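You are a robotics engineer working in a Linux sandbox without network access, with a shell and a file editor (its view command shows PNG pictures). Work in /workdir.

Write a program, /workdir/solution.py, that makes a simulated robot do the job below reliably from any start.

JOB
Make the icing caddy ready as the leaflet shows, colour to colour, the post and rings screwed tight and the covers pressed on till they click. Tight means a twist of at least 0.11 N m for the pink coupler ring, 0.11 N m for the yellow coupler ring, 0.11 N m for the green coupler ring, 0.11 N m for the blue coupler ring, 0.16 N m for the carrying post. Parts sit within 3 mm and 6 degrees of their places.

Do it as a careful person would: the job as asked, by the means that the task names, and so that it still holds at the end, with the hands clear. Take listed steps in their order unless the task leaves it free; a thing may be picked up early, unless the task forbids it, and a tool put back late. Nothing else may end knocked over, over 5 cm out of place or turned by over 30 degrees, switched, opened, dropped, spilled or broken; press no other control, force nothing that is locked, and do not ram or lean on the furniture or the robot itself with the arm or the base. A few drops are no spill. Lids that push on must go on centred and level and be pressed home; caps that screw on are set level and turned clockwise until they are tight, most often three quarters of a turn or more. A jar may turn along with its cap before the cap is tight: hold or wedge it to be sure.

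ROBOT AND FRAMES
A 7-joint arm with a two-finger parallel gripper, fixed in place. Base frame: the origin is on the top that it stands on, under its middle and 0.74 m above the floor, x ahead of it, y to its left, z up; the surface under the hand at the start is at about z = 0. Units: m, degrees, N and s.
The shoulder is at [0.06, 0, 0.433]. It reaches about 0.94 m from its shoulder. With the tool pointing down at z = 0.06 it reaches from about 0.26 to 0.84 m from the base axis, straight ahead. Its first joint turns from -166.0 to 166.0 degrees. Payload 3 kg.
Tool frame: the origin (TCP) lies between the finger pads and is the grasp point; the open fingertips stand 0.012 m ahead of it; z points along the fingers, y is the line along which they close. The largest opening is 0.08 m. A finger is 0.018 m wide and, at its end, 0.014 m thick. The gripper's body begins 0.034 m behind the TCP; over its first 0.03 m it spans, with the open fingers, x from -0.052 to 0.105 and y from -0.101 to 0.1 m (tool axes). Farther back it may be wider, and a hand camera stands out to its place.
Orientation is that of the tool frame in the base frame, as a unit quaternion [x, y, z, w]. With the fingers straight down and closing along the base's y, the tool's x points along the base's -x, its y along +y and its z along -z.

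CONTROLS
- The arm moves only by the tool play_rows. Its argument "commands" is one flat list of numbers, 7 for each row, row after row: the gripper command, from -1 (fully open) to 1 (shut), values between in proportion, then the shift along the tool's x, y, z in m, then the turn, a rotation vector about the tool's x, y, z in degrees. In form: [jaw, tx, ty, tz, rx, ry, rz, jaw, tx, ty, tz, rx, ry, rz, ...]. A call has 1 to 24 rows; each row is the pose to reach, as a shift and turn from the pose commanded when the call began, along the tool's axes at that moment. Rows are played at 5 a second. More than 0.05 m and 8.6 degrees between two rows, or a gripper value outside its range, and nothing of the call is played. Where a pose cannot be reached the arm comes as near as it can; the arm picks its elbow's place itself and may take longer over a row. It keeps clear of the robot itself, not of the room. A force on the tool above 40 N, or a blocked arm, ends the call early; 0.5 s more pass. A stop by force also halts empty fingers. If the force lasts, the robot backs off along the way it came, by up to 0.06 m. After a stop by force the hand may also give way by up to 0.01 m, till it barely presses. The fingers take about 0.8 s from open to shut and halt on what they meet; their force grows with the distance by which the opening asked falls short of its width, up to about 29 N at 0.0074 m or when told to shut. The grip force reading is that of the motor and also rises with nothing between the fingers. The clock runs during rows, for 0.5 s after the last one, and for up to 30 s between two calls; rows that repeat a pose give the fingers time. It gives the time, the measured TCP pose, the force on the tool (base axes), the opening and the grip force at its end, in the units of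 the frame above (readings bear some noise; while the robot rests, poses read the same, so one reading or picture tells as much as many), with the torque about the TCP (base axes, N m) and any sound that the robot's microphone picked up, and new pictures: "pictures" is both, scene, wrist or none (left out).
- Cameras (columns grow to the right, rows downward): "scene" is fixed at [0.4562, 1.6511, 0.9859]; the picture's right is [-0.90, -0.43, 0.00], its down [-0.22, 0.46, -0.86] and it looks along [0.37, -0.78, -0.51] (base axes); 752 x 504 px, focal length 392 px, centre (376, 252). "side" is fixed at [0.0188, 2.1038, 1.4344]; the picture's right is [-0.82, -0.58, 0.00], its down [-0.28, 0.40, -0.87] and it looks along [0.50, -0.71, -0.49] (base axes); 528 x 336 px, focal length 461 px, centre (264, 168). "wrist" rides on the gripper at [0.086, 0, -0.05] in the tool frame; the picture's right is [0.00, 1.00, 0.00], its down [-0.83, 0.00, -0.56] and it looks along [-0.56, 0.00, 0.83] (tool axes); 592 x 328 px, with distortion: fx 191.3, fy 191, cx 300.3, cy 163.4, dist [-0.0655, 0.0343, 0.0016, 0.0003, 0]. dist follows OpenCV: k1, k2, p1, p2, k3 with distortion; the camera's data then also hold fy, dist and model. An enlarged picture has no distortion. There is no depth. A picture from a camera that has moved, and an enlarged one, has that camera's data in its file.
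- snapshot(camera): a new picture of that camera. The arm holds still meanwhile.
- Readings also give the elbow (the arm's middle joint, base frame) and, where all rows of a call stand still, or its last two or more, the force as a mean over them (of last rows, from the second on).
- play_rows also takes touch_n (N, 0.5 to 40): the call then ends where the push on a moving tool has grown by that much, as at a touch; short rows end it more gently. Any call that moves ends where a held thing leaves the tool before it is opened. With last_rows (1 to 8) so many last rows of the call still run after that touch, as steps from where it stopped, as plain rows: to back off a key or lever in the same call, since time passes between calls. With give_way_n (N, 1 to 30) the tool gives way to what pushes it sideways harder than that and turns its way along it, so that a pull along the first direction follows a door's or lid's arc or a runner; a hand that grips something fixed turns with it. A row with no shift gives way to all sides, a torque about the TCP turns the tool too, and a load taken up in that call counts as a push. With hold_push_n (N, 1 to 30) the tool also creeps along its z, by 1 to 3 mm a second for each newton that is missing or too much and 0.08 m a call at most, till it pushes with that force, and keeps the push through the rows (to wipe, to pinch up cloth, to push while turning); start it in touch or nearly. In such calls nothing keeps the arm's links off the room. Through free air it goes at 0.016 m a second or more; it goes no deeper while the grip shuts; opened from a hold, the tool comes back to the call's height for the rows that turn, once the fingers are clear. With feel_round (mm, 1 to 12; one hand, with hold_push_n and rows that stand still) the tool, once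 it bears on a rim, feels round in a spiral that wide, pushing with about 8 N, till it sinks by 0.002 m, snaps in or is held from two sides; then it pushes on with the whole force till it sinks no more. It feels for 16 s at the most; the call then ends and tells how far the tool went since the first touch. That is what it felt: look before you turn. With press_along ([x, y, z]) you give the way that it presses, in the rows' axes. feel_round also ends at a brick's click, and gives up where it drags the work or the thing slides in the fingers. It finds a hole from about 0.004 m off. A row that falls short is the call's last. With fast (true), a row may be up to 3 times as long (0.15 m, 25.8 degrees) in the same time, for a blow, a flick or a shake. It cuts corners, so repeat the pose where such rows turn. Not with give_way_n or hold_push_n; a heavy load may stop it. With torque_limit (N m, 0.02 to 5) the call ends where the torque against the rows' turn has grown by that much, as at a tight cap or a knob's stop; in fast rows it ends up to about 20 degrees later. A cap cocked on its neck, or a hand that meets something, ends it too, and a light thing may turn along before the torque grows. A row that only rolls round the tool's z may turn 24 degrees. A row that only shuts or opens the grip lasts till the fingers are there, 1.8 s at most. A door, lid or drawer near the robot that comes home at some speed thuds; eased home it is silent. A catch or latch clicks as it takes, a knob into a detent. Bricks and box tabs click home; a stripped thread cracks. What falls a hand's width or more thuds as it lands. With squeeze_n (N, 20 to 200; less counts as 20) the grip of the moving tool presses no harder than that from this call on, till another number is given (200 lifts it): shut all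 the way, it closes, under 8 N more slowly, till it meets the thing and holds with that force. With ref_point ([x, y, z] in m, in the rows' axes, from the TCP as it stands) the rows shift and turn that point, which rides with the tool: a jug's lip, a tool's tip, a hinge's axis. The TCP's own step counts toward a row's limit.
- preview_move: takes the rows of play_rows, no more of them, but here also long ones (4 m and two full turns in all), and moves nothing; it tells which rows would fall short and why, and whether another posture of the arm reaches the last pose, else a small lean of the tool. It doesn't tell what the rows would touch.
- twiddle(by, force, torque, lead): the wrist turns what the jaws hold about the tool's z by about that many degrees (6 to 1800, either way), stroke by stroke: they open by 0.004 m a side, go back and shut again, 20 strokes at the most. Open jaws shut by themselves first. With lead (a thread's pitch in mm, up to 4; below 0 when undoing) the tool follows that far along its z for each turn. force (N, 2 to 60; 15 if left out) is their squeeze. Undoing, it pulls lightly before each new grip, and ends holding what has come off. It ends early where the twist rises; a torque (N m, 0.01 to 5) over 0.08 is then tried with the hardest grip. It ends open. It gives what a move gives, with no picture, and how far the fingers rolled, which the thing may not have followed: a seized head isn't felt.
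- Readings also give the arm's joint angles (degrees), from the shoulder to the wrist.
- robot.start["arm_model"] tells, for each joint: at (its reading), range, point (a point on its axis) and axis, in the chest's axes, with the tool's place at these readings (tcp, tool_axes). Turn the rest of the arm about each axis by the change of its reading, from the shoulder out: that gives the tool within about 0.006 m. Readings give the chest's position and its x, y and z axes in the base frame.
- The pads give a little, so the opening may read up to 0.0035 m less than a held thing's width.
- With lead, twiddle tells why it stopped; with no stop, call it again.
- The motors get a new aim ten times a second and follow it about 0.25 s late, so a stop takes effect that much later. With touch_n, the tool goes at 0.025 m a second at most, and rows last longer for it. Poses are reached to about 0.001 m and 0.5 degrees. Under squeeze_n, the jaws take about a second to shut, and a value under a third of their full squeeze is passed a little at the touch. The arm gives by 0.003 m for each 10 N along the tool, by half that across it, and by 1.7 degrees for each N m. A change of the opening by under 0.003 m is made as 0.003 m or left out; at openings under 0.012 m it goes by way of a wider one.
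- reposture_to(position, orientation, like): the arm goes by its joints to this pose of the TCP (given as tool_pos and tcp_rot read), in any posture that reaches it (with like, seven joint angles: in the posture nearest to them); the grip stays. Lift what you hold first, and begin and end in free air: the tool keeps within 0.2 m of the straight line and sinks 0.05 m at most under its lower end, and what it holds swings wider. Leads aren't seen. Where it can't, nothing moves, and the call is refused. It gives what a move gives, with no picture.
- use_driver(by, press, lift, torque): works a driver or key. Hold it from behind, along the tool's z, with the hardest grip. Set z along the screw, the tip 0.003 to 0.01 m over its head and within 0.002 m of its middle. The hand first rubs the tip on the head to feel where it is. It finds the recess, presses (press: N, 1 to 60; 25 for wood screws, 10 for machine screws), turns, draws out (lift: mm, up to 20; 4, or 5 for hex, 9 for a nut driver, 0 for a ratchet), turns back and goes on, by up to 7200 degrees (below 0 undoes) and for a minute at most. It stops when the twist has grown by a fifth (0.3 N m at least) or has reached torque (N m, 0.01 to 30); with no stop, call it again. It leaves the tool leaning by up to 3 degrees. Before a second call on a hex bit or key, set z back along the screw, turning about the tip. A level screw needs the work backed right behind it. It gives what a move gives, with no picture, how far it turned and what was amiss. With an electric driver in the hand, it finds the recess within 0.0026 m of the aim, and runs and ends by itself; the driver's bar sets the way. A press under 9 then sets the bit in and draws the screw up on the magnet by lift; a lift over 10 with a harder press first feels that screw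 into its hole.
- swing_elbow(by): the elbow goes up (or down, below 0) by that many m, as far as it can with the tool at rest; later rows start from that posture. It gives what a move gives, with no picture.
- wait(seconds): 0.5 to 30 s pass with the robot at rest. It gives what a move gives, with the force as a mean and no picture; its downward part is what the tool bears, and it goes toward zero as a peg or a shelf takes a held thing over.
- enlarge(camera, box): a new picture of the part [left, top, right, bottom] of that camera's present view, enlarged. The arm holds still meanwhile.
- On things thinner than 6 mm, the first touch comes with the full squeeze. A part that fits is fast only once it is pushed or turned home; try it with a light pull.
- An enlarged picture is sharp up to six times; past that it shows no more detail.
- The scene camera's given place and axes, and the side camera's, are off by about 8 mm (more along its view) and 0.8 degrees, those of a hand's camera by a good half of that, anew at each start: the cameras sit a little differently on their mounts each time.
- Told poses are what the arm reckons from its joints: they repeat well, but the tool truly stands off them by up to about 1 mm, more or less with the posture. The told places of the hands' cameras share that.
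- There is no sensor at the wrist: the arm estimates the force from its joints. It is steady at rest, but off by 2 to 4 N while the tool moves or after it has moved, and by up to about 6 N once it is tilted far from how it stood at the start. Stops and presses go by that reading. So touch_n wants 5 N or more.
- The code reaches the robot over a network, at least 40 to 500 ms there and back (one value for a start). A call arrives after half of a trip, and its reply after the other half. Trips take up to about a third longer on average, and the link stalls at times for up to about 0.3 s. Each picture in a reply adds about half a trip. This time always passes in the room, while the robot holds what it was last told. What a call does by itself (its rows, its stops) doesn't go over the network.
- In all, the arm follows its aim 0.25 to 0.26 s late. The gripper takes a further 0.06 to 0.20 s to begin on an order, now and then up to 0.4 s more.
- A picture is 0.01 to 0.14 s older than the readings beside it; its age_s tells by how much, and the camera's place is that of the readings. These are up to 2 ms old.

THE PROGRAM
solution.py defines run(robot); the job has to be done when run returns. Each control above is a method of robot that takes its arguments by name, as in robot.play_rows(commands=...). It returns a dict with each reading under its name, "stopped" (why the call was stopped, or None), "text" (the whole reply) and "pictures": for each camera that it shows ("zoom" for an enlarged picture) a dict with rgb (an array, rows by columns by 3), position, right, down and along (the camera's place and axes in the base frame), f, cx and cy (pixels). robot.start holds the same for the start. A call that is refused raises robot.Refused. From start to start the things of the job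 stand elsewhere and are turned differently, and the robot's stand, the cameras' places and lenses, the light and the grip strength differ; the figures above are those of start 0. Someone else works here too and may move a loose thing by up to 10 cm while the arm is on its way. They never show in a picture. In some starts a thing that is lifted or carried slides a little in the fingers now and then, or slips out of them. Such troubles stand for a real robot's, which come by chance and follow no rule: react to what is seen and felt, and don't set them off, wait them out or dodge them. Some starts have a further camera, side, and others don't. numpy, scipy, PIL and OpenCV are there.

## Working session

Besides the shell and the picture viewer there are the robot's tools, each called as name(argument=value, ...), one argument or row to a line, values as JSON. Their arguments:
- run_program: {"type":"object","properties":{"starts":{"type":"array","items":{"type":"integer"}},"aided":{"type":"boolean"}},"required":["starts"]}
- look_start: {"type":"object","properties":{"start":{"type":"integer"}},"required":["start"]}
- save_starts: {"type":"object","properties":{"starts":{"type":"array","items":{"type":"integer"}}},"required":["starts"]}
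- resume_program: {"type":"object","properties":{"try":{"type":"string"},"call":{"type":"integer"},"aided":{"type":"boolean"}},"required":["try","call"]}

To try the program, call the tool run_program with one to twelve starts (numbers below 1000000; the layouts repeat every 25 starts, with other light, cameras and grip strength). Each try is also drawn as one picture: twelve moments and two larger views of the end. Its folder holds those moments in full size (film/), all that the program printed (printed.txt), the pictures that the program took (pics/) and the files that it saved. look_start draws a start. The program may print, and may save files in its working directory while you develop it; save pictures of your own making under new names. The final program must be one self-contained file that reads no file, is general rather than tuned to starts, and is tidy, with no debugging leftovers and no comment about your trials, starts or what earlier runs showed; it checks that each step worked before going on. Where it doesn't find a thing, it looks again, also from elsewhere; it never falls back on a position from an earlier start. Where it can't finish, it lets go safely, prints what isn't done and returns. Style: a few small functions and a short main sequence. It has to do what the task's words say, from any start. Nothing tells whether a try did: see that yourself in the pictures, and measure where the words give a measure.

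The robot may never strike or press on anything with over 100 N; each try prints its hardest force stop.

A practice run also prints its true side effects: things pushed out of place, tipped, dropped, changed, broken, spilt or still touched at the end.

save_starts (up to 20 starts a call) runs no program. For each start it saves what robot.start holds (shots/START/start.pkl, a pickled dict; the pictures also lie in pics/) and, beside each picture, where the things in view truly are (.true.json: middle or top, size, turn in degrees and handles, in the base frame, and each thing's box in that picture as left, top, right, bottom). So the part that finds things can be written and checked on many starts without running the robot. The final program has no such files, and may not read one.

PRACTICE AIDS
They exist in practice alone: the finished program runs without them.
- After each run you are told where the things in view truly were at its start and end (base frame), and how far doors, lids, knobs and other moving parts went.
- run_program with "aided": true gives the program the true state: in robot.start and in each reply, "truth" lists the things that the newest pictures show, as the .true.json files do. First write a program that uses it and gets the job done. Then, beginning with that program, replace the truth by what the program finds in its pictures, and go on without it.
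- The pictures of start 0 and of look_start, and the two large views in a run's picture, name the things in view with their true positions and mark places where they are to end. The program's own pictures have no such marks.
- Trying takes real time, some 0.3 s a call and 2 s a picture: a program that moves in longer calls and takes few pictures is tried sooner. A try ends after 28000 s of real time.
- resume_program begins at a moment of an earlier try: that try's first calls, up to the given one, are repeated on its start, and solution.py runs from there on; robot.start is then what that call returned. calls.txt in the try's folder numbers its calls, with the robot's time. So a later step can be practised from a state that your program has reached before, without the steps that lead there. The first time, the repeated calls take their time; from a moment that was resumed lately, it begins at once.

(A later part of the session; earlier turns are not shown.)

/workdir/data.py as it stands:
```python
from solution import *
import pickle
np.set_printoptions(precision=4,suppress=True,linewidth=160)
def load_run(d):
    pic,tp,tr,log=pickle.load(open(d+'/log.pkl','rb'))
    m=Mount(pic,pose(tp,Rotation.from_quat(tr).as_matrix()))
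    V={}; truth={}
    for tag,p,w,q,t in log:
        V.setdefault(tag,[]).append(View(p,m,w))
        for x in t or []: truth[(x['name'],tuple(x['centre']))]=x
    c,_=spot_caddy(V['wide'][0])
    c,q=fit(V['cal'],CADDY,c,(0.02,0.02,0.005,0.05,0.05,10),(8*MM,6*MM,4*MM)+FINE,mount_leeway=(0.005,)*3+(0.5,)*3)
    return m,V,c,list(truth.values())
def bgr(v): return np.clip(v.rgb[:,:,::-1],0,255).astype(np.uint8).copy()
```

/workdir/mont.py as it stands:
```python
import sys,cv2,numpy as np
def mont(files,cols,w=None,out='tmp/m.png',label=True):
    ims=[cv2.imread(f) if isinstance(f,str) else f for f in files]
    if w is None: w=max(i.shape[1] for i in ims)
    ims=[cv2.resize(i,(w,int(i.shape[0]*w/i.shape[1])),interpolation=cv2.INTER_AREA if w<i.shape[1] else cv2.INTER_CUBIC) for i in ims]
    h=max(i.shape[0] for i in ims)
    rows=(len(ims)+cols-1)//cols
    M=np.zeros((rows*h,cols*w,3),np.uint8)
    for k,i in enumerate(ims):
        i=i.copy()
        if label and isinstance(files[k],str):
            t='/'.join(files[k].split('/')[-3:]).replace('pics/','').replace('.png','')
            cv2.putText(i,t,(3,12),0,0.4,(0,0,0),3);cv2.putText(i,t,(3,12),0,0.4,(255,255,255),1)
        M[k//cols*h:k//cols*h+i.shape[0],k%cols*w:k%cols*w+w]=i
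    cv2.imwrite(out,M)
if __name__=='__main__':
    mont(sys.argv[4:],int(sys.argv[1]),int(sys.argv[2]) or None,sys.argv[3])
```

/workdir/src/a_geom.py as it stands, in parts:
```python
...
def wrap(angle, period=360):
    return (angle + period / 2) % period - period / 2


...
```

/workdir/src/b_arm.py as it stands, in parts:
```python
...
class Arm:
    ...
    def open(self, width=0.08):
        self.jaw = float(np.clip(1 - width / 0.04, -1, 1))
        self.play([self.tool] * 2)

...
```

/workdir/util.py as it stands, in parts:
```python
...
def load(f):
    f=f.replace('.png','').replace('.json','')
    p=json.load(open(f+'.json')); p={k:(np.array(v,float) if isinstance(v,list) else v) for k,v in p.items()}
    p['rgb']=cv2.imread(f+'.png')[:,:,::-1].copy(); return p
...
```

View /workdir/tmp/m.png

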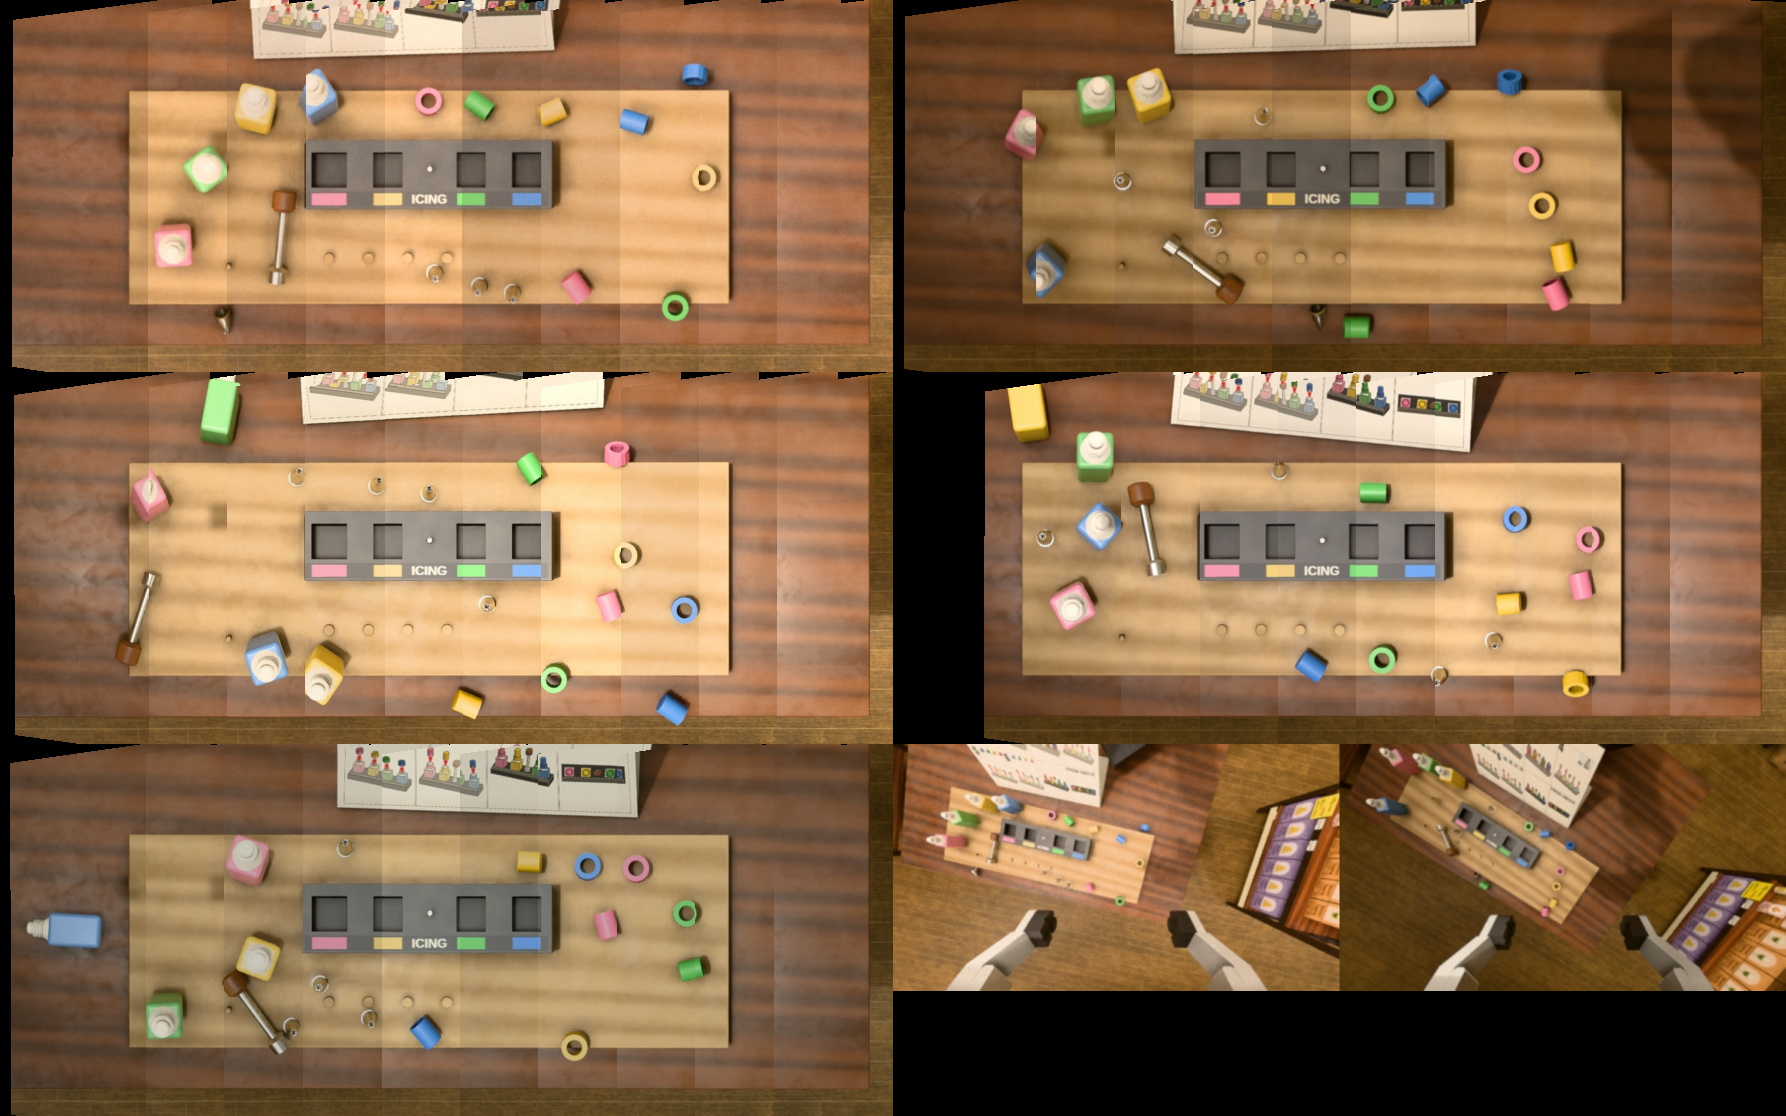

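```bash
cd /workdir
python3 - <<'EOF'
from data import *
from mont import mont
ims=[]
for s in (0,5,9):
    m,V,c,T=pickle.load(open(f'tmp/r{s}.pkl','rb'))
    v=V['wide'][0]; im=bgr(v); ims.append(im[:200,60:420])
    print(s,v.eye,v.focal,v.centre)
for s,k in ((0,4),(5,8),(9,2)):
    m,V,c,T=pickle.load(open(f'tmp/r{s}.pkl','rb'))
    v=V['survey'][k]; ims.append(bgr(v))
for s,k in ((0,9),(5,8),(9,2)):
    m,V,c,T=pickle.load(open(f'tmp/r{s}.pkl','rb'))
    v=V['survey'][k]
    h=cv2.cvtColor(cv2.GaussianBlur(v.rgb,(0,0),1)/255,cv2.COLOR_RGB2HSV)[...,0]
    ims.append(cv2.applyColorMap(np.clip((wrap(h)-15)*5,0,255).astype(np.uint8),cv2.COLORMAP_TURBO))
mont(ims,3,592,'tmp/m.png')
EOF
```

```text
0 [0.2878 0.4698 0.6003] 185.3 [298.6 163.6]
5 [0.523  0.1732 0.5908] 185.3 [298.6 163.6]
9 [0.3805 0.3949 0.6037] 185.3 [298.6 163.6]
```

View /workdir/tmp/m.png

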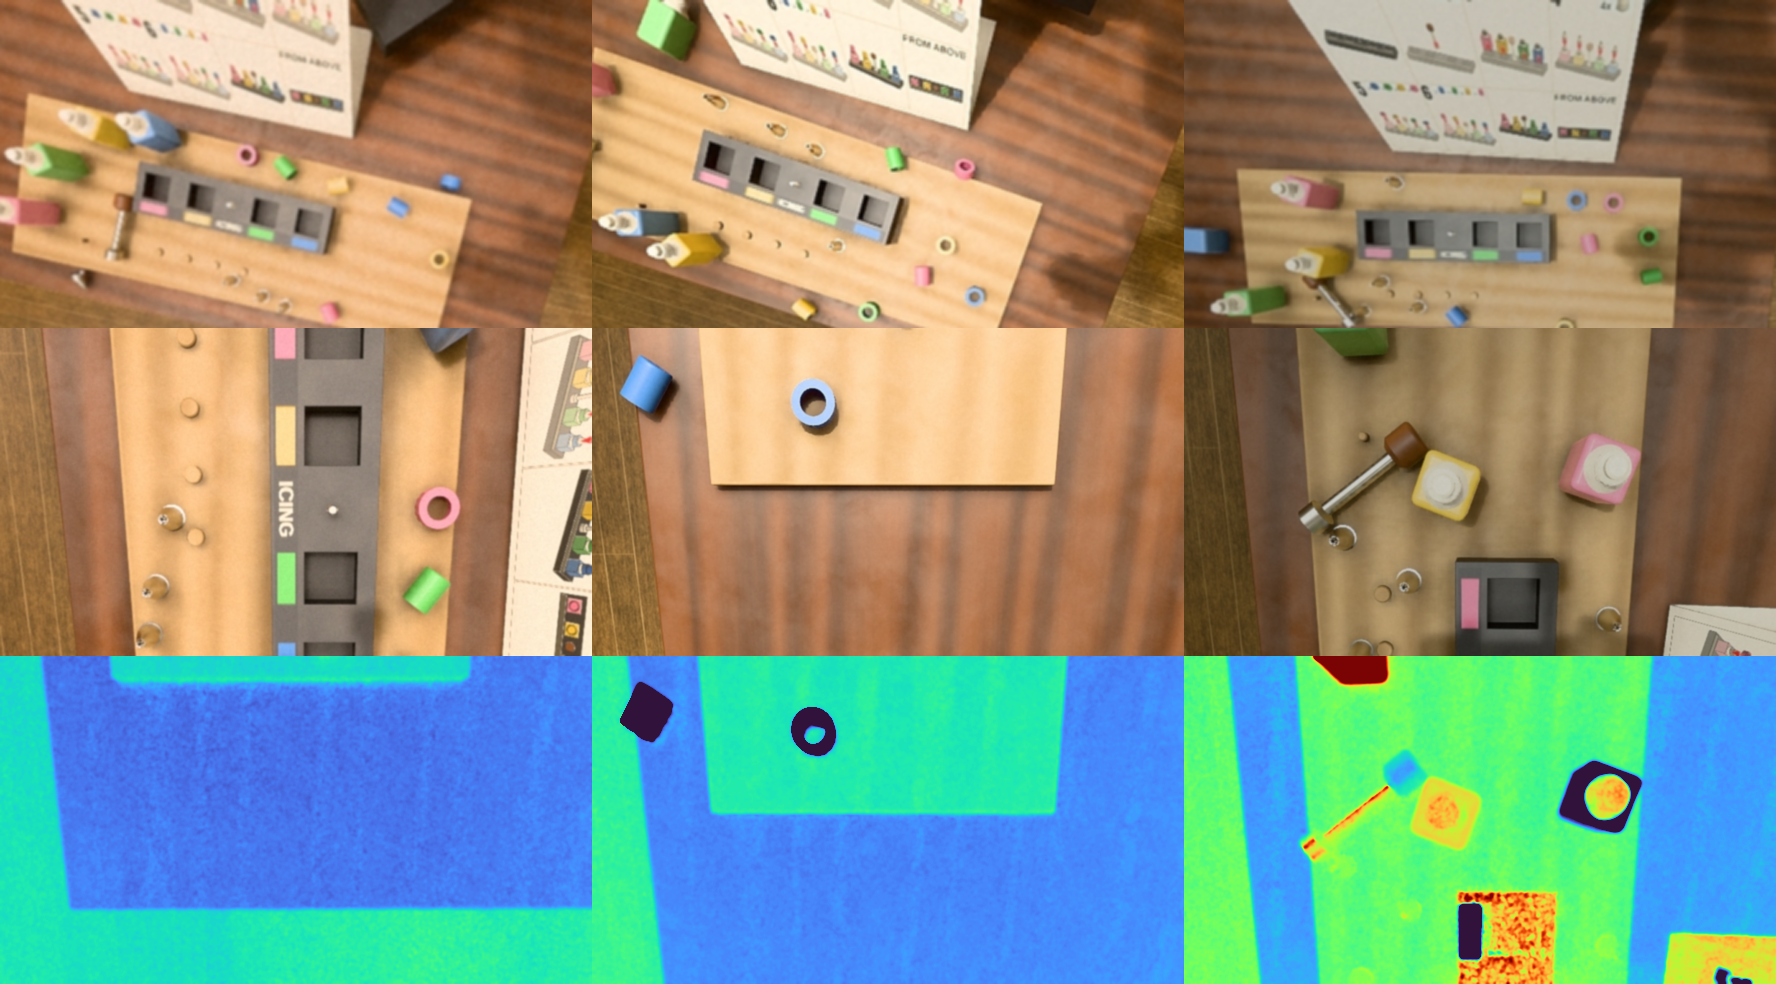

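```bash
cd /workdir && ls && cat build.sh && cat src/a_geom.py src/b_arm.py
```

```text
base.py
build.sh
data.py
exp1.py
exp2.py
exp3.py
meas.py
meas2.py
mk.sh
mont.py
pics
runs
shots
solution.py
src
start0
t1.py
tmp
truth_list.py
util.py
#!/bin/bash
cat "$@" > /workdir/solution.py
"""Assembles the icing caddy: post, bottles, tips, rings and covers, in the leaflet's order.

Lengths are in metres and angles in degrees. A pose is a 4 x 4 matrix in the base frame. A part's
own frame has its origin in the middle of its foot or mouth and its z along its axis.
"""
import itertools

import cv2
import numpy as np
from scipy.spatial.transform import Rotation

MM = 0.001
X, Y, Z = np.eye(3)
COLOURS = ("pink", "yellow", "green", "blue")


class Trouble(Exception):
    """A step went otherwise than planned."""


# ---------------------------------------------------------------- geometry

def norm(v):
    return np.linalg.norm(v, axis=-1)


def unit(v):
    return v / np.maximum(norm(v), 1e-12)[..., None]


def pose(position=(0, 0, 0), axes=np.eye(3)):
    position, axes = np.asarray(position, float), np.asarray(axes, float)
    result = np.zeros(np.broadcast_shapes(position.shape[:-1], axes.shape[:-2]) + (4, 4))
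    result[..., :3, :3], result[..., :3, 3], result[..., 3, 3] = axes, position, 1
    return result


def turn(axis, degrees):
    """The pose, or poses, turned about an axis through the origin."""
    vectors = np.asarray(degrees, float)[..., None] * axis
    matrices = Rotation.from_rotvec(vectors.reshape(-1, 3), degrees=True).as_matrix()
    return pose(axes=matrices.reshape(vectors.shape + (3,)))


def turn_between(first, second):
    """The rotation vector, in base axes and degrees, that takes one pose's axes to another's."""
    change = second[..., :3, :3] @ np.swapaxes(first[..., :3, :3], -1, -2)
    return Rotation.from_matrix(change).as_rotvec(degrees=True)


def inverse(frame):
    return np.linalg.inv(frame)


def carry(frame, points):
    """Points given in a frame, as they lie outside it."""
    return np.asarray(points) @ np.swapaxes(frame[..., :3, :3], -1, -2) + (
        frame[..., None, :3, 3] if frame.ndim > 2 else frame[:3, 3])


def shifted(frame, offset):
    return pose(offset) @ frame


def heading(vector):
    return np.degrees(np.arctan2(vector[..., 1], vector[..., 0]))


def lean(frame):
    """The angle between a frame's z and the vertical."""
    return np.degrees(np.arccos(np.clip(frame[..., 2, 2], -1, 1)))


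def wrap(angle, period=360):
    return (angle + period / 2) % period - period / 2


def hand_down(yaw, tilt=0):
    """A hand that points down, its camera looking toward yaw and its fingers tilted that way."""
    return turn(Z, yaw) @ turn(Y, 180 - np.asarray(tilt))


def line_of_poses(first, last, step, step_degrees=8):
    shift, vector = last[:3, 3] - first[:3, 3], turn_between(first, last)
    count = int(max(norm(shift) / step, norm(vector) / step_degrees)) + 1
    shares = np.arange(1, count + 1) / count
    axes = turn(unit(vector), shares * norm(vector))[:, :3, :3] @ first[:3, :3]
    return pose(first[:3, 3] + shares[:, None] * shift, axes)


def grid(*ranges):
    return np.array(list(itertools.product(*ranges)), float)


def spaced(low, high, step):
    return np.linspace(low, high, int(np.ceil(abs(high - low) / step - 1e-6)) + 1)


# ---------------------------------------------------------------- the arm

class Kinematics:
    """The arm's joints, for judging beforehand which poses it reaches and how it then stands."""

    def __init__(self, start):
        model, chest = start["arm_model"], np.array(start["chest position"])
        self.zero = np.array(model["at"])
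        self.points, self.axes = np.array(model["point"]) + chest, unit(np.array(model["axis"]))
        self.tool = pose(model["tcp"] + chest, np.array(model["tool_axes"]).T)
        self.low, self.high = np.array(model["range"]).T + np.array([[4], [-4]])
        self.low[3] += 10

    def chain(self, joints):
        """The tool's poses and the joints' points and axes for rows of joint angles."""
        frame, points, axes = pose(np.zeros((len(joints), 3))), [], []
        for point, axis, angle in zip(self.points, self.axes, (joints - self.zero).T):
            points.append(carry(frame, point[None])[:, 0])
            axes.append(frame[:, :3, :3] @ axis)
            frame = frame @ pose(point) @ turn(axis, angle) @ pose(-point)
        return frame @ self.tool, np.stack(points, 1), np.stack(axes, 1)

    def first_guess(self, goals):
        bearing = heading(goals[:, :3, 3] - 0.2 * goals[:, :3, 2])
        roll = wrap(bearing - heading(goals[:, :3, 1]) + 90 + 45) - 45
        joints = np.tile([0.0, 30, 0, 100, 0, 45, 0], (len(goals), 1))
        joints[:, 0], joints[:, 6] = bearing, roll
        return joints

    def solve(self, goals, joints=None, rounds=40):
        """Joint angles for tool poses, with the elbow kept up, and which poses they reach."""
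        joints = self.first_guess(goals) if joints is None else joints + np.zeros((len(goals), 7))
        for done in range(rounds):
            tool, points, axes = self.chain(joints)
            error = np.hstack([goals[:, :3, 3] - tool[:, :3, 3], 0.3 * np.radians(turn_between(tool, goals))])
            rates = np.concatenate([np.cross(axes, tool[:, None, :3, 3] - points), 0.3 * axes], 2)
            wish = np.radians(joints) * [0, 0, -0.3, 0, 0, 0, 0] * (done < rounds - 6)
            rest = error - np.einsum("njk,nj->nk", rates, wish)
            square = np.swapaxes(rates, 1, 2) @ rates + 3e-4 * np.eye(6)
            step = np.degrees(wish + (rates @ np.linalg.solve(square, rest[..., None]))[..., 0])
            step /= np.maximum(1, np.abs(step).max(1, keepdims=True) / 20)
            joints = np.clip(joints + step, self.low, self.high)
        return joints, norm(error) < 1 * MM

    def slack(self, joints):
        """How many degrees the joint nearest to its limit has left."""
        return np.minimum(joints - self.low, self.high - joints).min(-1)

    def link_points(self, joints):
        """Points along the forearm and wrist; the links lie within LINK_RADIUS of them."""
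        _, points, axes = self.chain(joints)
        elbow, wrist, flange, side = points[:, 3], points[:, 5], points[:, 6], 0.055 * axes[:, 5]
        forearm = [wrist + share * (elbow - wrist) + sign * side
                   for share in (0, 0.2, 0.4, 0.6, 0.8) for sign in (-1, 0, 1)]
        return np.stack(forearm + [flange - 0.107 * axes[:, 6]], 1)


LINK_RADIUS = 0.06


class Arm:
    """Moves the tool to poses in the base frame and keeps the newest readings."""

    def __init__(self, robot):
        self.robot, self.kinematics = robot, Kinematics(robot.start)
        self.jaw = -1.0
        self.read(robot.start)

    def read(self, reply):
        self.reply = reply
        self.tool = pose(reply["tool_pos"], Rotation.from_quat(reply["tcp_rot"]).as_matrix())
        self.joints, self.width = np.array(reply["joint angles"]), reply["width"]
        return reply

    def play(self, poses, **options):
        """Plays tool poses as rows, over several calls if need be, until one is stopped."""
        for first in range(0, len(poses), 24):
            changes = inverse(self.tool) @ np.array(poses[first:first + 24])
            rows = np.column_stack([np.full(len(changes), self.jaw), changes[:, :3, 3],
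                                    turn_between(np.eye(4), changes)])
            if self.read(self.robot.play_rows(commands=rows.ravel().tolist(), **options))["stopped"]:
                break
        return self.reply

    def move(self, goal, step=0.04, **options):
        return self.play([*line_of_poses(self.tool, goal, step), goal], **options)

    def reach(self, goal, step=0.04):
        """Goes straight to a pose through free air."""
        for _ in range(3):
            self.move(goal, step)
            if self.reply["stopped"] and "force" in self.reply["stopped"]:
                break
            if self.off(goal) < 3 * MM:
                return
        raise Trouble(f"the arm fell short of a pose ({self.reply['stopped']})")

    def off(self, goal):
        return norm(goal[:3, 3] - self.tool[:3, 3]) + 0.002 * norm(turn_between(self.tool, goal))

    def settle(self, goal):
        """Takes out what is left of the way to a nearby pose."""
        for _ in range(3):
            if self.off(goal) < 0.5 * MM:
                break
            self.move(goal)

    def swing(self, goal, joints):
        """Goes by the joints to a high pose, in the given posture."""
        orientation = Rotation.from_matrix(goal[:3, :3]).as_quat()
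        self.read(self.robot.reposture_to(position=goal[:3, 3].tolist(), orientation=orientation.tolist(),
                                          like=joints.tolist()))

    def open(self, width=0.08):
        self.jaw = float(np.clip(1 - width / 0.04, -1, 1))
        self.play([self.tool] * 2)

    def shut(self):
        self.jaw = 1.0
        self.play([self.tool] * 3)
```

```bash
cd /workdir && cat src/c_shapes.py src/d_view.py
```

```text
# ---------------------------------------------------------------- shapes

def edge_rows(points, tangents, first, second, rounding=0.0, crease=False):
    """Rows of point, tangent, the normals of the two faces that meet there, rounding and crease."""
    columns = np.broadcast_arrays(points, tangents, first, second)
    return np.hstack([*columns, np.tile([rounding, crease], (len(points), 1))])


def straight_edge(start, end, first=Z, second=Z, step=4 * MM, **kind):
    start, end = np.array(start, float), np.array(end, float)
    shares = spaced(0, 1, step / norm(end - start))[1:-1, None]
    return edge_rows(start + shares * (end - start), unit(end - start), first, second, **kind)


def outline(corners, step):
    return np.vstack([straight_edge(a, b, step=step, crease=True)
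                      for a, b in zip(corners, np.roll(corners, -1, 0))])


def rectangle(x_range, y_range, z=0.0):
    return np.array([[x_range[i], y_range[j], z] for i, j in ((0, 0), (1, 0), (1, 1), (0, 1))])


def around(angles, radial, height=0.0):
    angles = np.radians(angles)
    return np.stack([radial * np.cos(angles), radial * np.sin(angles), height + 0 * angles], -1)


def lathe_edges(profile, creases, step):
    """The edges of a turned shape: its rims, and lines along its sides that may form its outline."""
    sides = np.diff(profile, axis=0)
    normals, rows = unit(sides[:, ::-1] * [1, -1]), []
    for index in range(1, len(profile) - 1):
        angles = spaced(0, 360, np.degrees(step / profile[index, 0]))[:-1]
        rows.append(edge_rows(around(angles, *profile[index]), around(angles + 90, 1),
                              around(angles, *normals[index - 1]), around(angles, *normals[index]),
                              crease=index in creases))
    angles = np.arange(0, 360, 7.5)
    for corner, side, normal in zip(profile, sides, normals):
        count = int(norm(side) / step) if side[1] > 0 else 0
        for share in (np.arange(count) + 0.5) / max(count, 1):
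            rows.append(edge_rows(around(angles, *(corner + share * side)), around(angles, *unit(side)),
                                  around(angles - 3.75, *normal), around(angles + 3.75, *normal)))
    return np.vstack(rows)


class Shape:
    """Something with known edges."""

    def __init__(self, edges, length=0.0):
        self.edges, self.length = edges, length
        self.middle = Z * length / 2

    def inside(self, points):
        return np.zeros(points.shape[:-1], bool)

    def seen_edges(self, eye):
        """Points and tangents of the edges that an eye, given in the shape's frame, sees."""
        sight = eye - self.edges[:, :3]
        facing = [np.einsum("nk,nk->n", sight, self.edges[:, k:k + 3]) for k in (6, 9)]
        chosen = (facing[0] * facing[1] < 0) | (self.edges[:, 13] > 0)
        rows, sight = self.edges[chosen], unit(sight[chosen])
        outward = unit(np.cross(rows[:, 3:6], sight))
        outward *= np.sign(np.einsum("nk,nk->n", outward, rows[:, 6:9] + rows[:, 9:12]))[:, None]
        points = rows[:, :3] + rows[:, 12:13] * outward
        steps = np.geomspace(1.5 * MM, max(self.length, 0.04), 16)
        shown = ~self.inside(points[:, None] + steps[:, None] * sight[:, None]).any(1)
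        return points[shown], rows[shown, 3:6]


class Turned(Shape):
    """A round part. Its profile, in mm, runs up the outside; a bore is given from its mouth on."""

    def __init__(self, profile, creases, bore=(), step=2.5 * MM):
        self.profile = np.array(profile) * MM
        self.bore = np.array(bore or [(0, 0)]) * MM
        super().__init__(lathe_edges(self.profile, creases, step), self.profile[-1, 1])
        self.radius = self.profile[:, 0].max()
        self.skin = np.vstack([around(spaced(0, 360, np.degrees(MM / max(r, MM))), r, h)
                               for a, b in zip(self.profile, self.profile[1:])
                               for r, h in a + spaced(0, 1, MM / norm(b - a))[:, None] * (b - a)])

    def inside(self, points):
        radius, height, skin = norm(points[..., :2]), points[..., 2], 0.3 * MM
        outer = np.interp(height, self.profile[1:-1, 1], self.profile[1:-1, 0])
        inner = np.interp(height, self.bore[:, 1], self.bore[:, 0], right=0)
        return ((height > self.profile[0, 1] + skin) & (height < self.length - skin)
                & (radius < outer - skin) & (radius > inner + skin * (inner > 0)))


class Bottle(Turned):
    """A square body with rounded edges under a turned neck."""

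    HALF, HEIGHT, ROUNDING = 22 * MM, 70 * MM, 4 * MM

    def __init__(self, profile, creases):
        super().__init__(profile, creases)
        self.core = np.array([self.HALF, self.HALF, self.HEIGHT / 2]) - self.ROUNDING
        self.centre = Z * self.HEIGHT / 2
        for along, first, second in ((X, Y, Z), (Y, Z, X), (Z, X, Y)):
            for a, b in grid((-1, 1), (-1, 1)):
                ends = [self.centre + self.core * (a * first + b * second + end * along) for end in (-1, 1)]
                edge = straight_edge(*ends, a * first, b * second, rounding=self.ROUNDING)
                self.edges = np.vstack([self.edges, edge])
        box = grid(*[spaced(-half, half, MM) for half in self.core + self.ROUNDING])
        box = box[(np.abs(box) > self.core + self.ROUNDING - MM / 2).any(1)]
        nearest = np.clip(box, -self.core, self.core)
        self.skin = np.vstack([self.skin, self.centre + nearest + self.ROUNDING * unit(box - nearest)])
        self.radius = self.HALF

    def inside(self, points):
        beyond = np.maximum(np.abs(points - self.centre) - self.core, 0)
        return super().inside(points) | (norm(beyond) < self.ROUNDING - 0.3 * MM)


SHAPES = {
    "post": Turned([(4, 0), (13, 0), (13, 17), (6, 21), (6, 96), (11, 96), (16, 101), (16, 120.5), (15, 123),
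                    (12.5, 124), (0, 124)], creases=(1, 2, 3, 4), step=3 * MM),
    "bottle": Bottle([(0, 70), (18, 70), (12.3, 77), (12.3, 91), (8.4, 91), (8.4, 101), (0, 101)], creases=(1, 3, 5)),
    "tip": Turned([(0, 0), (9, 0), (11.8, 0), (11.8, 1.5), (10, 1.5), (10, 12), (4.3, 30), (2.5, 35), (0, 35)],
                  creases=(1, 3, 4, 6), bore=[(9, 0), (9, 12), (3, 30)], step=2 * MM),
    "ring": Turned([(0, 0), (13.2, 0), (17.2, 0), (17.2, 18), (10.4, 18), (0, 18)], creases=(1, 2, 3, 4),
                   bore=[(13.2, 0), (13.2, 14.9), (10.4, 15), (10.4, 18)]),
    "cover": Turned([(0, 0), (11, 0), (14, 0), (14, 33.6), (12.6, 35), (0, 35)], creases=(1, 2, 4),
                    bore=[(11, 0), (11, 33)]),
}

# The caddy's frame lies at the foot of its stud, with x along the row of pockets and the labels at -y.
CADDY_X, CADDY_Y, CADDY_TOP = (-0.175, 0.175), (-0.051, 0.039), 0.046
POCKETS, POCKET_HALF = (-0.138, -0.058, 0.058, 0.138), 0.0228
LABEL_Y, LABEL_HALF, LABEL_Z = (-0.0455, -0.030), 0.0225, 0.0009
POCKET_RIMS = [rectangle((x - POCKET_HALF, x + POCKET_HALF), (-POCKET_HALF, POCKET_HALF)) for x in POCKETS]
LABELS = [rectangle((x - LABEL_HALF, x + LABEL_HALF), LABEL_Y, LABEL_Z) for x in POCKETS]
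CADDY = Shape(np.vstack([outline(rectangle(CADDY_X, CADDY_Y), 10 * MM)]
                        + [outline(corners, 5 * MM) for corners in POCKET_RIMS + LABELS]))

# The hand as boxes in the tool frame: middle, half size (mm) and turn about y. Fingers as when shut.
FINGER = [((0, 7.5, 3), (9, 7.5, 9), 0), ((0, 15.5, -11), (10, 6.5, 5), 0), ((0, 19.5, -25), (11, 7.5, 9), 0)]
HAND = [((0, 0, -46), (20, 103, 12), 0), ((0, 0, -84), (28, 103, 26), 0), ((-42, 0, -64), (11, 16, 18), 0),
        ((92, 0, -67), (12.5, 17, 12.5), -34), ((56, 0, -85), (30, 6, 6), -21), ((0, 0, -150), (46, 46, 40), 0),
        ((-45, -45, -125), (32, 32, 16), 0)]


def box_points(boxes, step):
    """Points on the faces of boxes."""
    clouds = []
    for middle, half, angle in boxes:
        points = grid(*[spaced(-h, h, step / MM) for h in half])
        points = points[(np.abs(points) >= half).any(1)]
        clouds.append(carry(pose(middle) @ turn(Y, angle), points) * MM)
    return clouds


def finger_clouds(width, step):
    return [(cloud + Y * width / 2) * [1, side, 1] for cloud in box_points(FINGER, step) for side in (-1, 1)]


# ---------------------------------------------------------------- pictures

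def camera_pose(picture):
    axes = np.stack([picture["right"], picture["down"], picture["along"]], 1)
    return pose(picture["position"], Rotation.from_matrix(axes).as_matrix())


class Mount:
    """Where the wrist camera sits on the tool, as told and as corrected from pictures."""

    def __init__(self, picture, tool):
        self.told, self.correction = inverse(tool) @ camera_pose(picture), np.eye(4)
        self.lens = {name: picture[name] for name in ("f", "cx", "cy", "dist")}
        self.size = np.array(picture["rgb"].shape[1::-1])

    def box(self, target, zoom):
        """The part of the camera's picture to enlarge round a point given in the tool frame."""
        x, y, z = carry(inverse(self.told @ self.correction), target)
        lens, square = self.lens, (x * x + y * y) / (z * z)
        scale = lens["f"] / z * (1 + lens["dist"][0] * square + lens["dist"][1] * square ** 2)
        half = self.size / 2 / zoom
        centre = np.clip([lens["cx"] + scale * x, lens["cy"] + scale * y], half, self.size - half)
        return np.clip([*(centre - half), *(centre + half)], 0, [*self.size, *self.size]).round(1).tolist()


class View:
    """An enlarged wrist picture with its camera."""

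    def __init__(self, picture, mount, width):
        self.mount, self.told, self.width = mount, camera_pose(picture), width
        self.focal, self.centre = picture["f"], np.array([picture["cx"], picture["cy"]]) - 0.5
        self.rgb = cv2.GaussianBlur(np.asarray(picture["rgb"], np.float32), (0, 0), 0.7)
        self.tool = self.told @ inverse(mount.told)
        self.fingers = self.cover([carry(self.tool, cloud) for cloud in finger_clouds(width, 0.05)], 2 * MM)

    @property
    def camera(self):
        return self.told @ self.mount.correction

    @property
    def eye(self):
        return self.camera[:3, 3]

    def project(self, points):
        local = carry(inverse(self.camera), points)
        return self.centre + self.focal * local[..., :2] / np.maximum(local[..., 2:], 0.01)

    def on_level(self, pixels, z):
        """Where the rays through pixels meet the level z."""
        slopes = (np.asarray(pixels) - self.centre) / self.focal
        rays = np.append(slopes, np.ones_like(slopes[..., :1]), -1) @ self.camera[:3, :3].T
        return self.eye + rays * (z - self.eye[2]) / np.minimum(rays[..., 2:], -0.02)

    def pixels_per_metre(self, point):
        return self.focal / max((point - self.eye) @ self.camera[:3, 2], 0.01)

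    def cover(self, clouds, margin=0.0):
        """The mask of the pixels that the hulls of some clouds of points cover."""
        mask = np.zeros(self.rgb.shape[:2], np.uint8)
        for cloud in clouds:
            hull = cv2.convexHull(np.clip(self.project(cloud), -2e4, 2e4).round().astype(np.int32))
            cv2.fillConvexPoly(mask, hull, 1)
            if margin:
                cv2.polylines(mask, [hull], True, 1, 1 + int(2 * margin * self.pixels_per_metre(cloud.mean(0))))
        return mask > 0

    def shows(self, pixels, hidden=None, border=3):
        """Which pixels lie in the picture and are not covered."""
        size = np.array(self.rgb.shape[1::-1])
        column, row = np.moveaxis(np.clip(pixels, 0, size - 1).astype(int), -1, 0)
        covered = self.fingers if hidden is None else self.fingers | hidden
        return ((pixels > border) & (pixels < size - 1 - border)).all(-1) & ~covered[row, column]

    def sample(self, pixels, image=None):
        maps = np.asarray(pixels, np.float32)
        return cv2.remap(self.rgb if image is None else image, maps, None, cv2.INTER_LINEAR,
                         borderMode=cv2.BORDER_REPLICATE)

    def edges(self, shape, frame, hidden=None):
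        """The shape's edge points in sight: in space, in the picture, and their normals there."""
        points, tangents = shape.seen_edges(carry(inverse(frame), self.eye))
        pixels = self.project(carry(frame, points))
        along = self.project(carry(frame, points + 0.1 * MM * tangents)) - pixels
        shown = self.shows(pixels, hidden)
        return carry(frame, points)[shown], pixels[shown], unit(along[shown, ::-1] * [1, -1])

    def nearest_edges(self, pixels, normals, spread):
        """How far along each normal the picture has an edge, and how well that one matches."""
        offsets = np.arange(-2 * np.ceil(spread) - 2, 2 * np.ceil(spread) + 2.1, 0.5)
        across = pixels[:, None] + offsets[:, None] * normals[:, None]
        along = normals[:, None, ::-1] * [1, -1]
        lines = [np.sqrt(self.sample(across + k * along) + 20) for k in (-2.4, -1.2, 0, 1.2, 2.4)]
        profile = sum(lines) / len(lines)
        rise = norm(profile[:, 4:] - profile[:, :-4])
        before, at, after = rise[:, :-2], rise[:, 1:-1], rise[:, 2:]
        places = offsets[3:-3] + 0.25 * np.clip((before - after) / np.minimum(before - 2 * at + after, -1e-6), -1, 1)
        match = (at >= before) * (at > after) * at ** 2 / (at ** 2 + 0.45 ** 2) * np.exp(-0.5 * (places / spread) ** 2)
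        best = np.arange(len(pixels)), match.argmax(1)
        return places[best], match[best]


def edge_equations(view, shape, frame, spread, hidden):
    """Normal equations for a small change of a shape's pose and of the camera's mount."""
    points, pixels, normals = view.edges(shape, frame, hidden)
    if not len(points):
        return np.zeros((12, 12)), np.zeros(12), np.zeros(0)
    middle = carry(frame, shape.middle)
    spread = max(spread * view.pixels_per_metre(middle), 1.0)
    offsets, match = view.nearest_edges(pixels, normals, spread)
    local = carry(inverse(view.camera), points)
    slant = -np.einsum("nk,nk->n", normals, local[:, :2]) / local[:, 2]
    rate = np.column_stack([normals, slant]) * view.focal / local[:, 2:]
    in_base = rate @ view.camera[:3, :3].T
    rows = np.hstack([in_base, np.radians(np.cross(points - middle, in_base)),
                      -rate, -np.radians(np.cross(local, rate))])
    weighted = rows.T * match / (2 * spread) ** 2
    return weighted @ rows, weighted @ offsets, match


def nudged(frame, change, about):
    """A pose shifted by change[:3] and turned by the rotation vector change[3:] about a point."""
    return pose(about + change[:3]) @ turn(unit(change[3:]), norm(change[3:])) @ pose(-about) @ frame


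RESTING = (0.02, 0.02, 0.05 * MM, 0.05, 0.05, 30)
FREE = (0.02, 0.02, 0.02, 30, 30, 30)
FINE = (2.5 * MM, 1.6 * MM, 1 * MM, 0.6 * MM, 0.4 * MM, 0.3 * MM, 0.25 * MM)


def fit(views, shape, guess, leeway=RESTING, spreads=FINE, hidden=None, axes=np.eye(3), mount_leeway=None):
    """The pose near a guess at which a shape's edges lie on those of the pictures, and how well they do.

    The leeway tells how far the guess may be off, in shifts along and turns about the given axes.
    With a mount_leeway the camera's mount is corrected at the same time.
    """
    frame, mount, count = guess, views[0].mount, 6 if mount_leeway is None else 12
    hidden, both = hidden or [None] * len(views), np.kron(np.eye(2), axes)
    prior = np.zeros((12, 12))
    prior[:6, :6] = both @ np.diag(np.power(leeway, -2.0)) @ both.T
    prior[6:, 6:] = np.diag(np.power(mount_leeway or FREE, -2.0))
    for spread in np.repeat(spreads, 2):
        squares, sides, matches = zip(*[edge_equations(view, shape, frame, spread, mask)
                                        for view, mask in zip(views, hidden)])
        middle = carry(frame, shape.middle)
        drift = np.concatenate([middle - carry(guess, shape.middle), turn_between(guess, frame),
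                                mount.correction[:3, 3], turn_between(np.eye(4), mount.correction)])
        change = np.linalg.solve((sum(squares) + prior)[:count, :count], (sum(sides) - prior @ drift)[:count])
        frame = nudged(frame, change[:6], middle)
        if mount_leeway:
            mount.correction = mount.correction @ nudged(np.eye(4), change[6:], np.zeros(3))
    matches = np.concatenate(matches)
    return frame, matches.sum() / max(len(matches), 25)


def top_view(view, frame, x_range, y_range, step):
    """The picture as seen from straight above a frame's plane, and where it shows anything."""
    x, y = np.meshgrid(np.arange(*x_range, step), np.arange(*y_range, step))
    pixels = view.project(carry(frame, np.stack([x, y, 0 * x], -1)))
    return view.sample(pixels), view.shows(pixels)


def caddy_template(angle, step):
    """Brightness and extent of the caddy with a strip of board round it, seen from above."""
    size = int(0.4 / step)
    brightness, extent = np.zeros((2, size, size), np.float32)
    strip = rectangle(np.add(CADDY_X, (-0.012, 0.012)), np.add(CADDY_Y, (-0.012, 0.012)))
    layers = [(extent, strip, 1), (brightness, strip, 0.8), (brightness, rectangle(CADDY_X, CADDY_Y), 0.35)]
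    layers += [(brightness, rim, 0.2) for rim in POCKET_RIMS] + [(brightness, label, 0.9) for label in LABELS]
    for image, corners, value in layers:
        pixels = carry(turn(Z, angle), corners)[:, :2] / step + size // 2
        cv2.fillConvexPoly(image, (pixels * 16).astype(np.int32), value, shift=4)
    return cv2.GaussianBlur(brightness, (0, 0), 1), extent


def spot_caddy(view):
    """The caddy's pose in a wide picture, and how well its edges match there."""
    step, level = 4 * MM, pose([*view.eye[:2], CADDY_TOP])
    image, shown = top_view(view, level, (-0.7, 0.7), (-0.7, 0.7), step)
    brightness = cv2.GaussianBlur(np.where(shown, image.max(2), image.mean()), (0, 0), 1)
    finds = []
    for angle in range(0, 360, 3):
        template, extent = caddy_template(angle, step)
        likeness = cv2.matchTemplate(brightness, template, cv2.TM_CCOEFF_NORMED, mask=extent)
        _, best, _, corner = cv2.minMaxLoc(np.where(np.abs(likeness) < 1, likeness, 0))
        middle = (np.array(corner) + len(template) // 2) * step - 0.7
        finds.append((best, level @ pose([*middle, 0]) @ turn(Z, angle)))
    finds.sort(key=lambda find: -find[0])
    fits = [fit([view], CADDY, guess, spreads=(5 * MM, 3 * MM, 2 * MM, MM)) for _, guess in finds[:6]]
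    return max(fits, key=lambda result: result[1])
```

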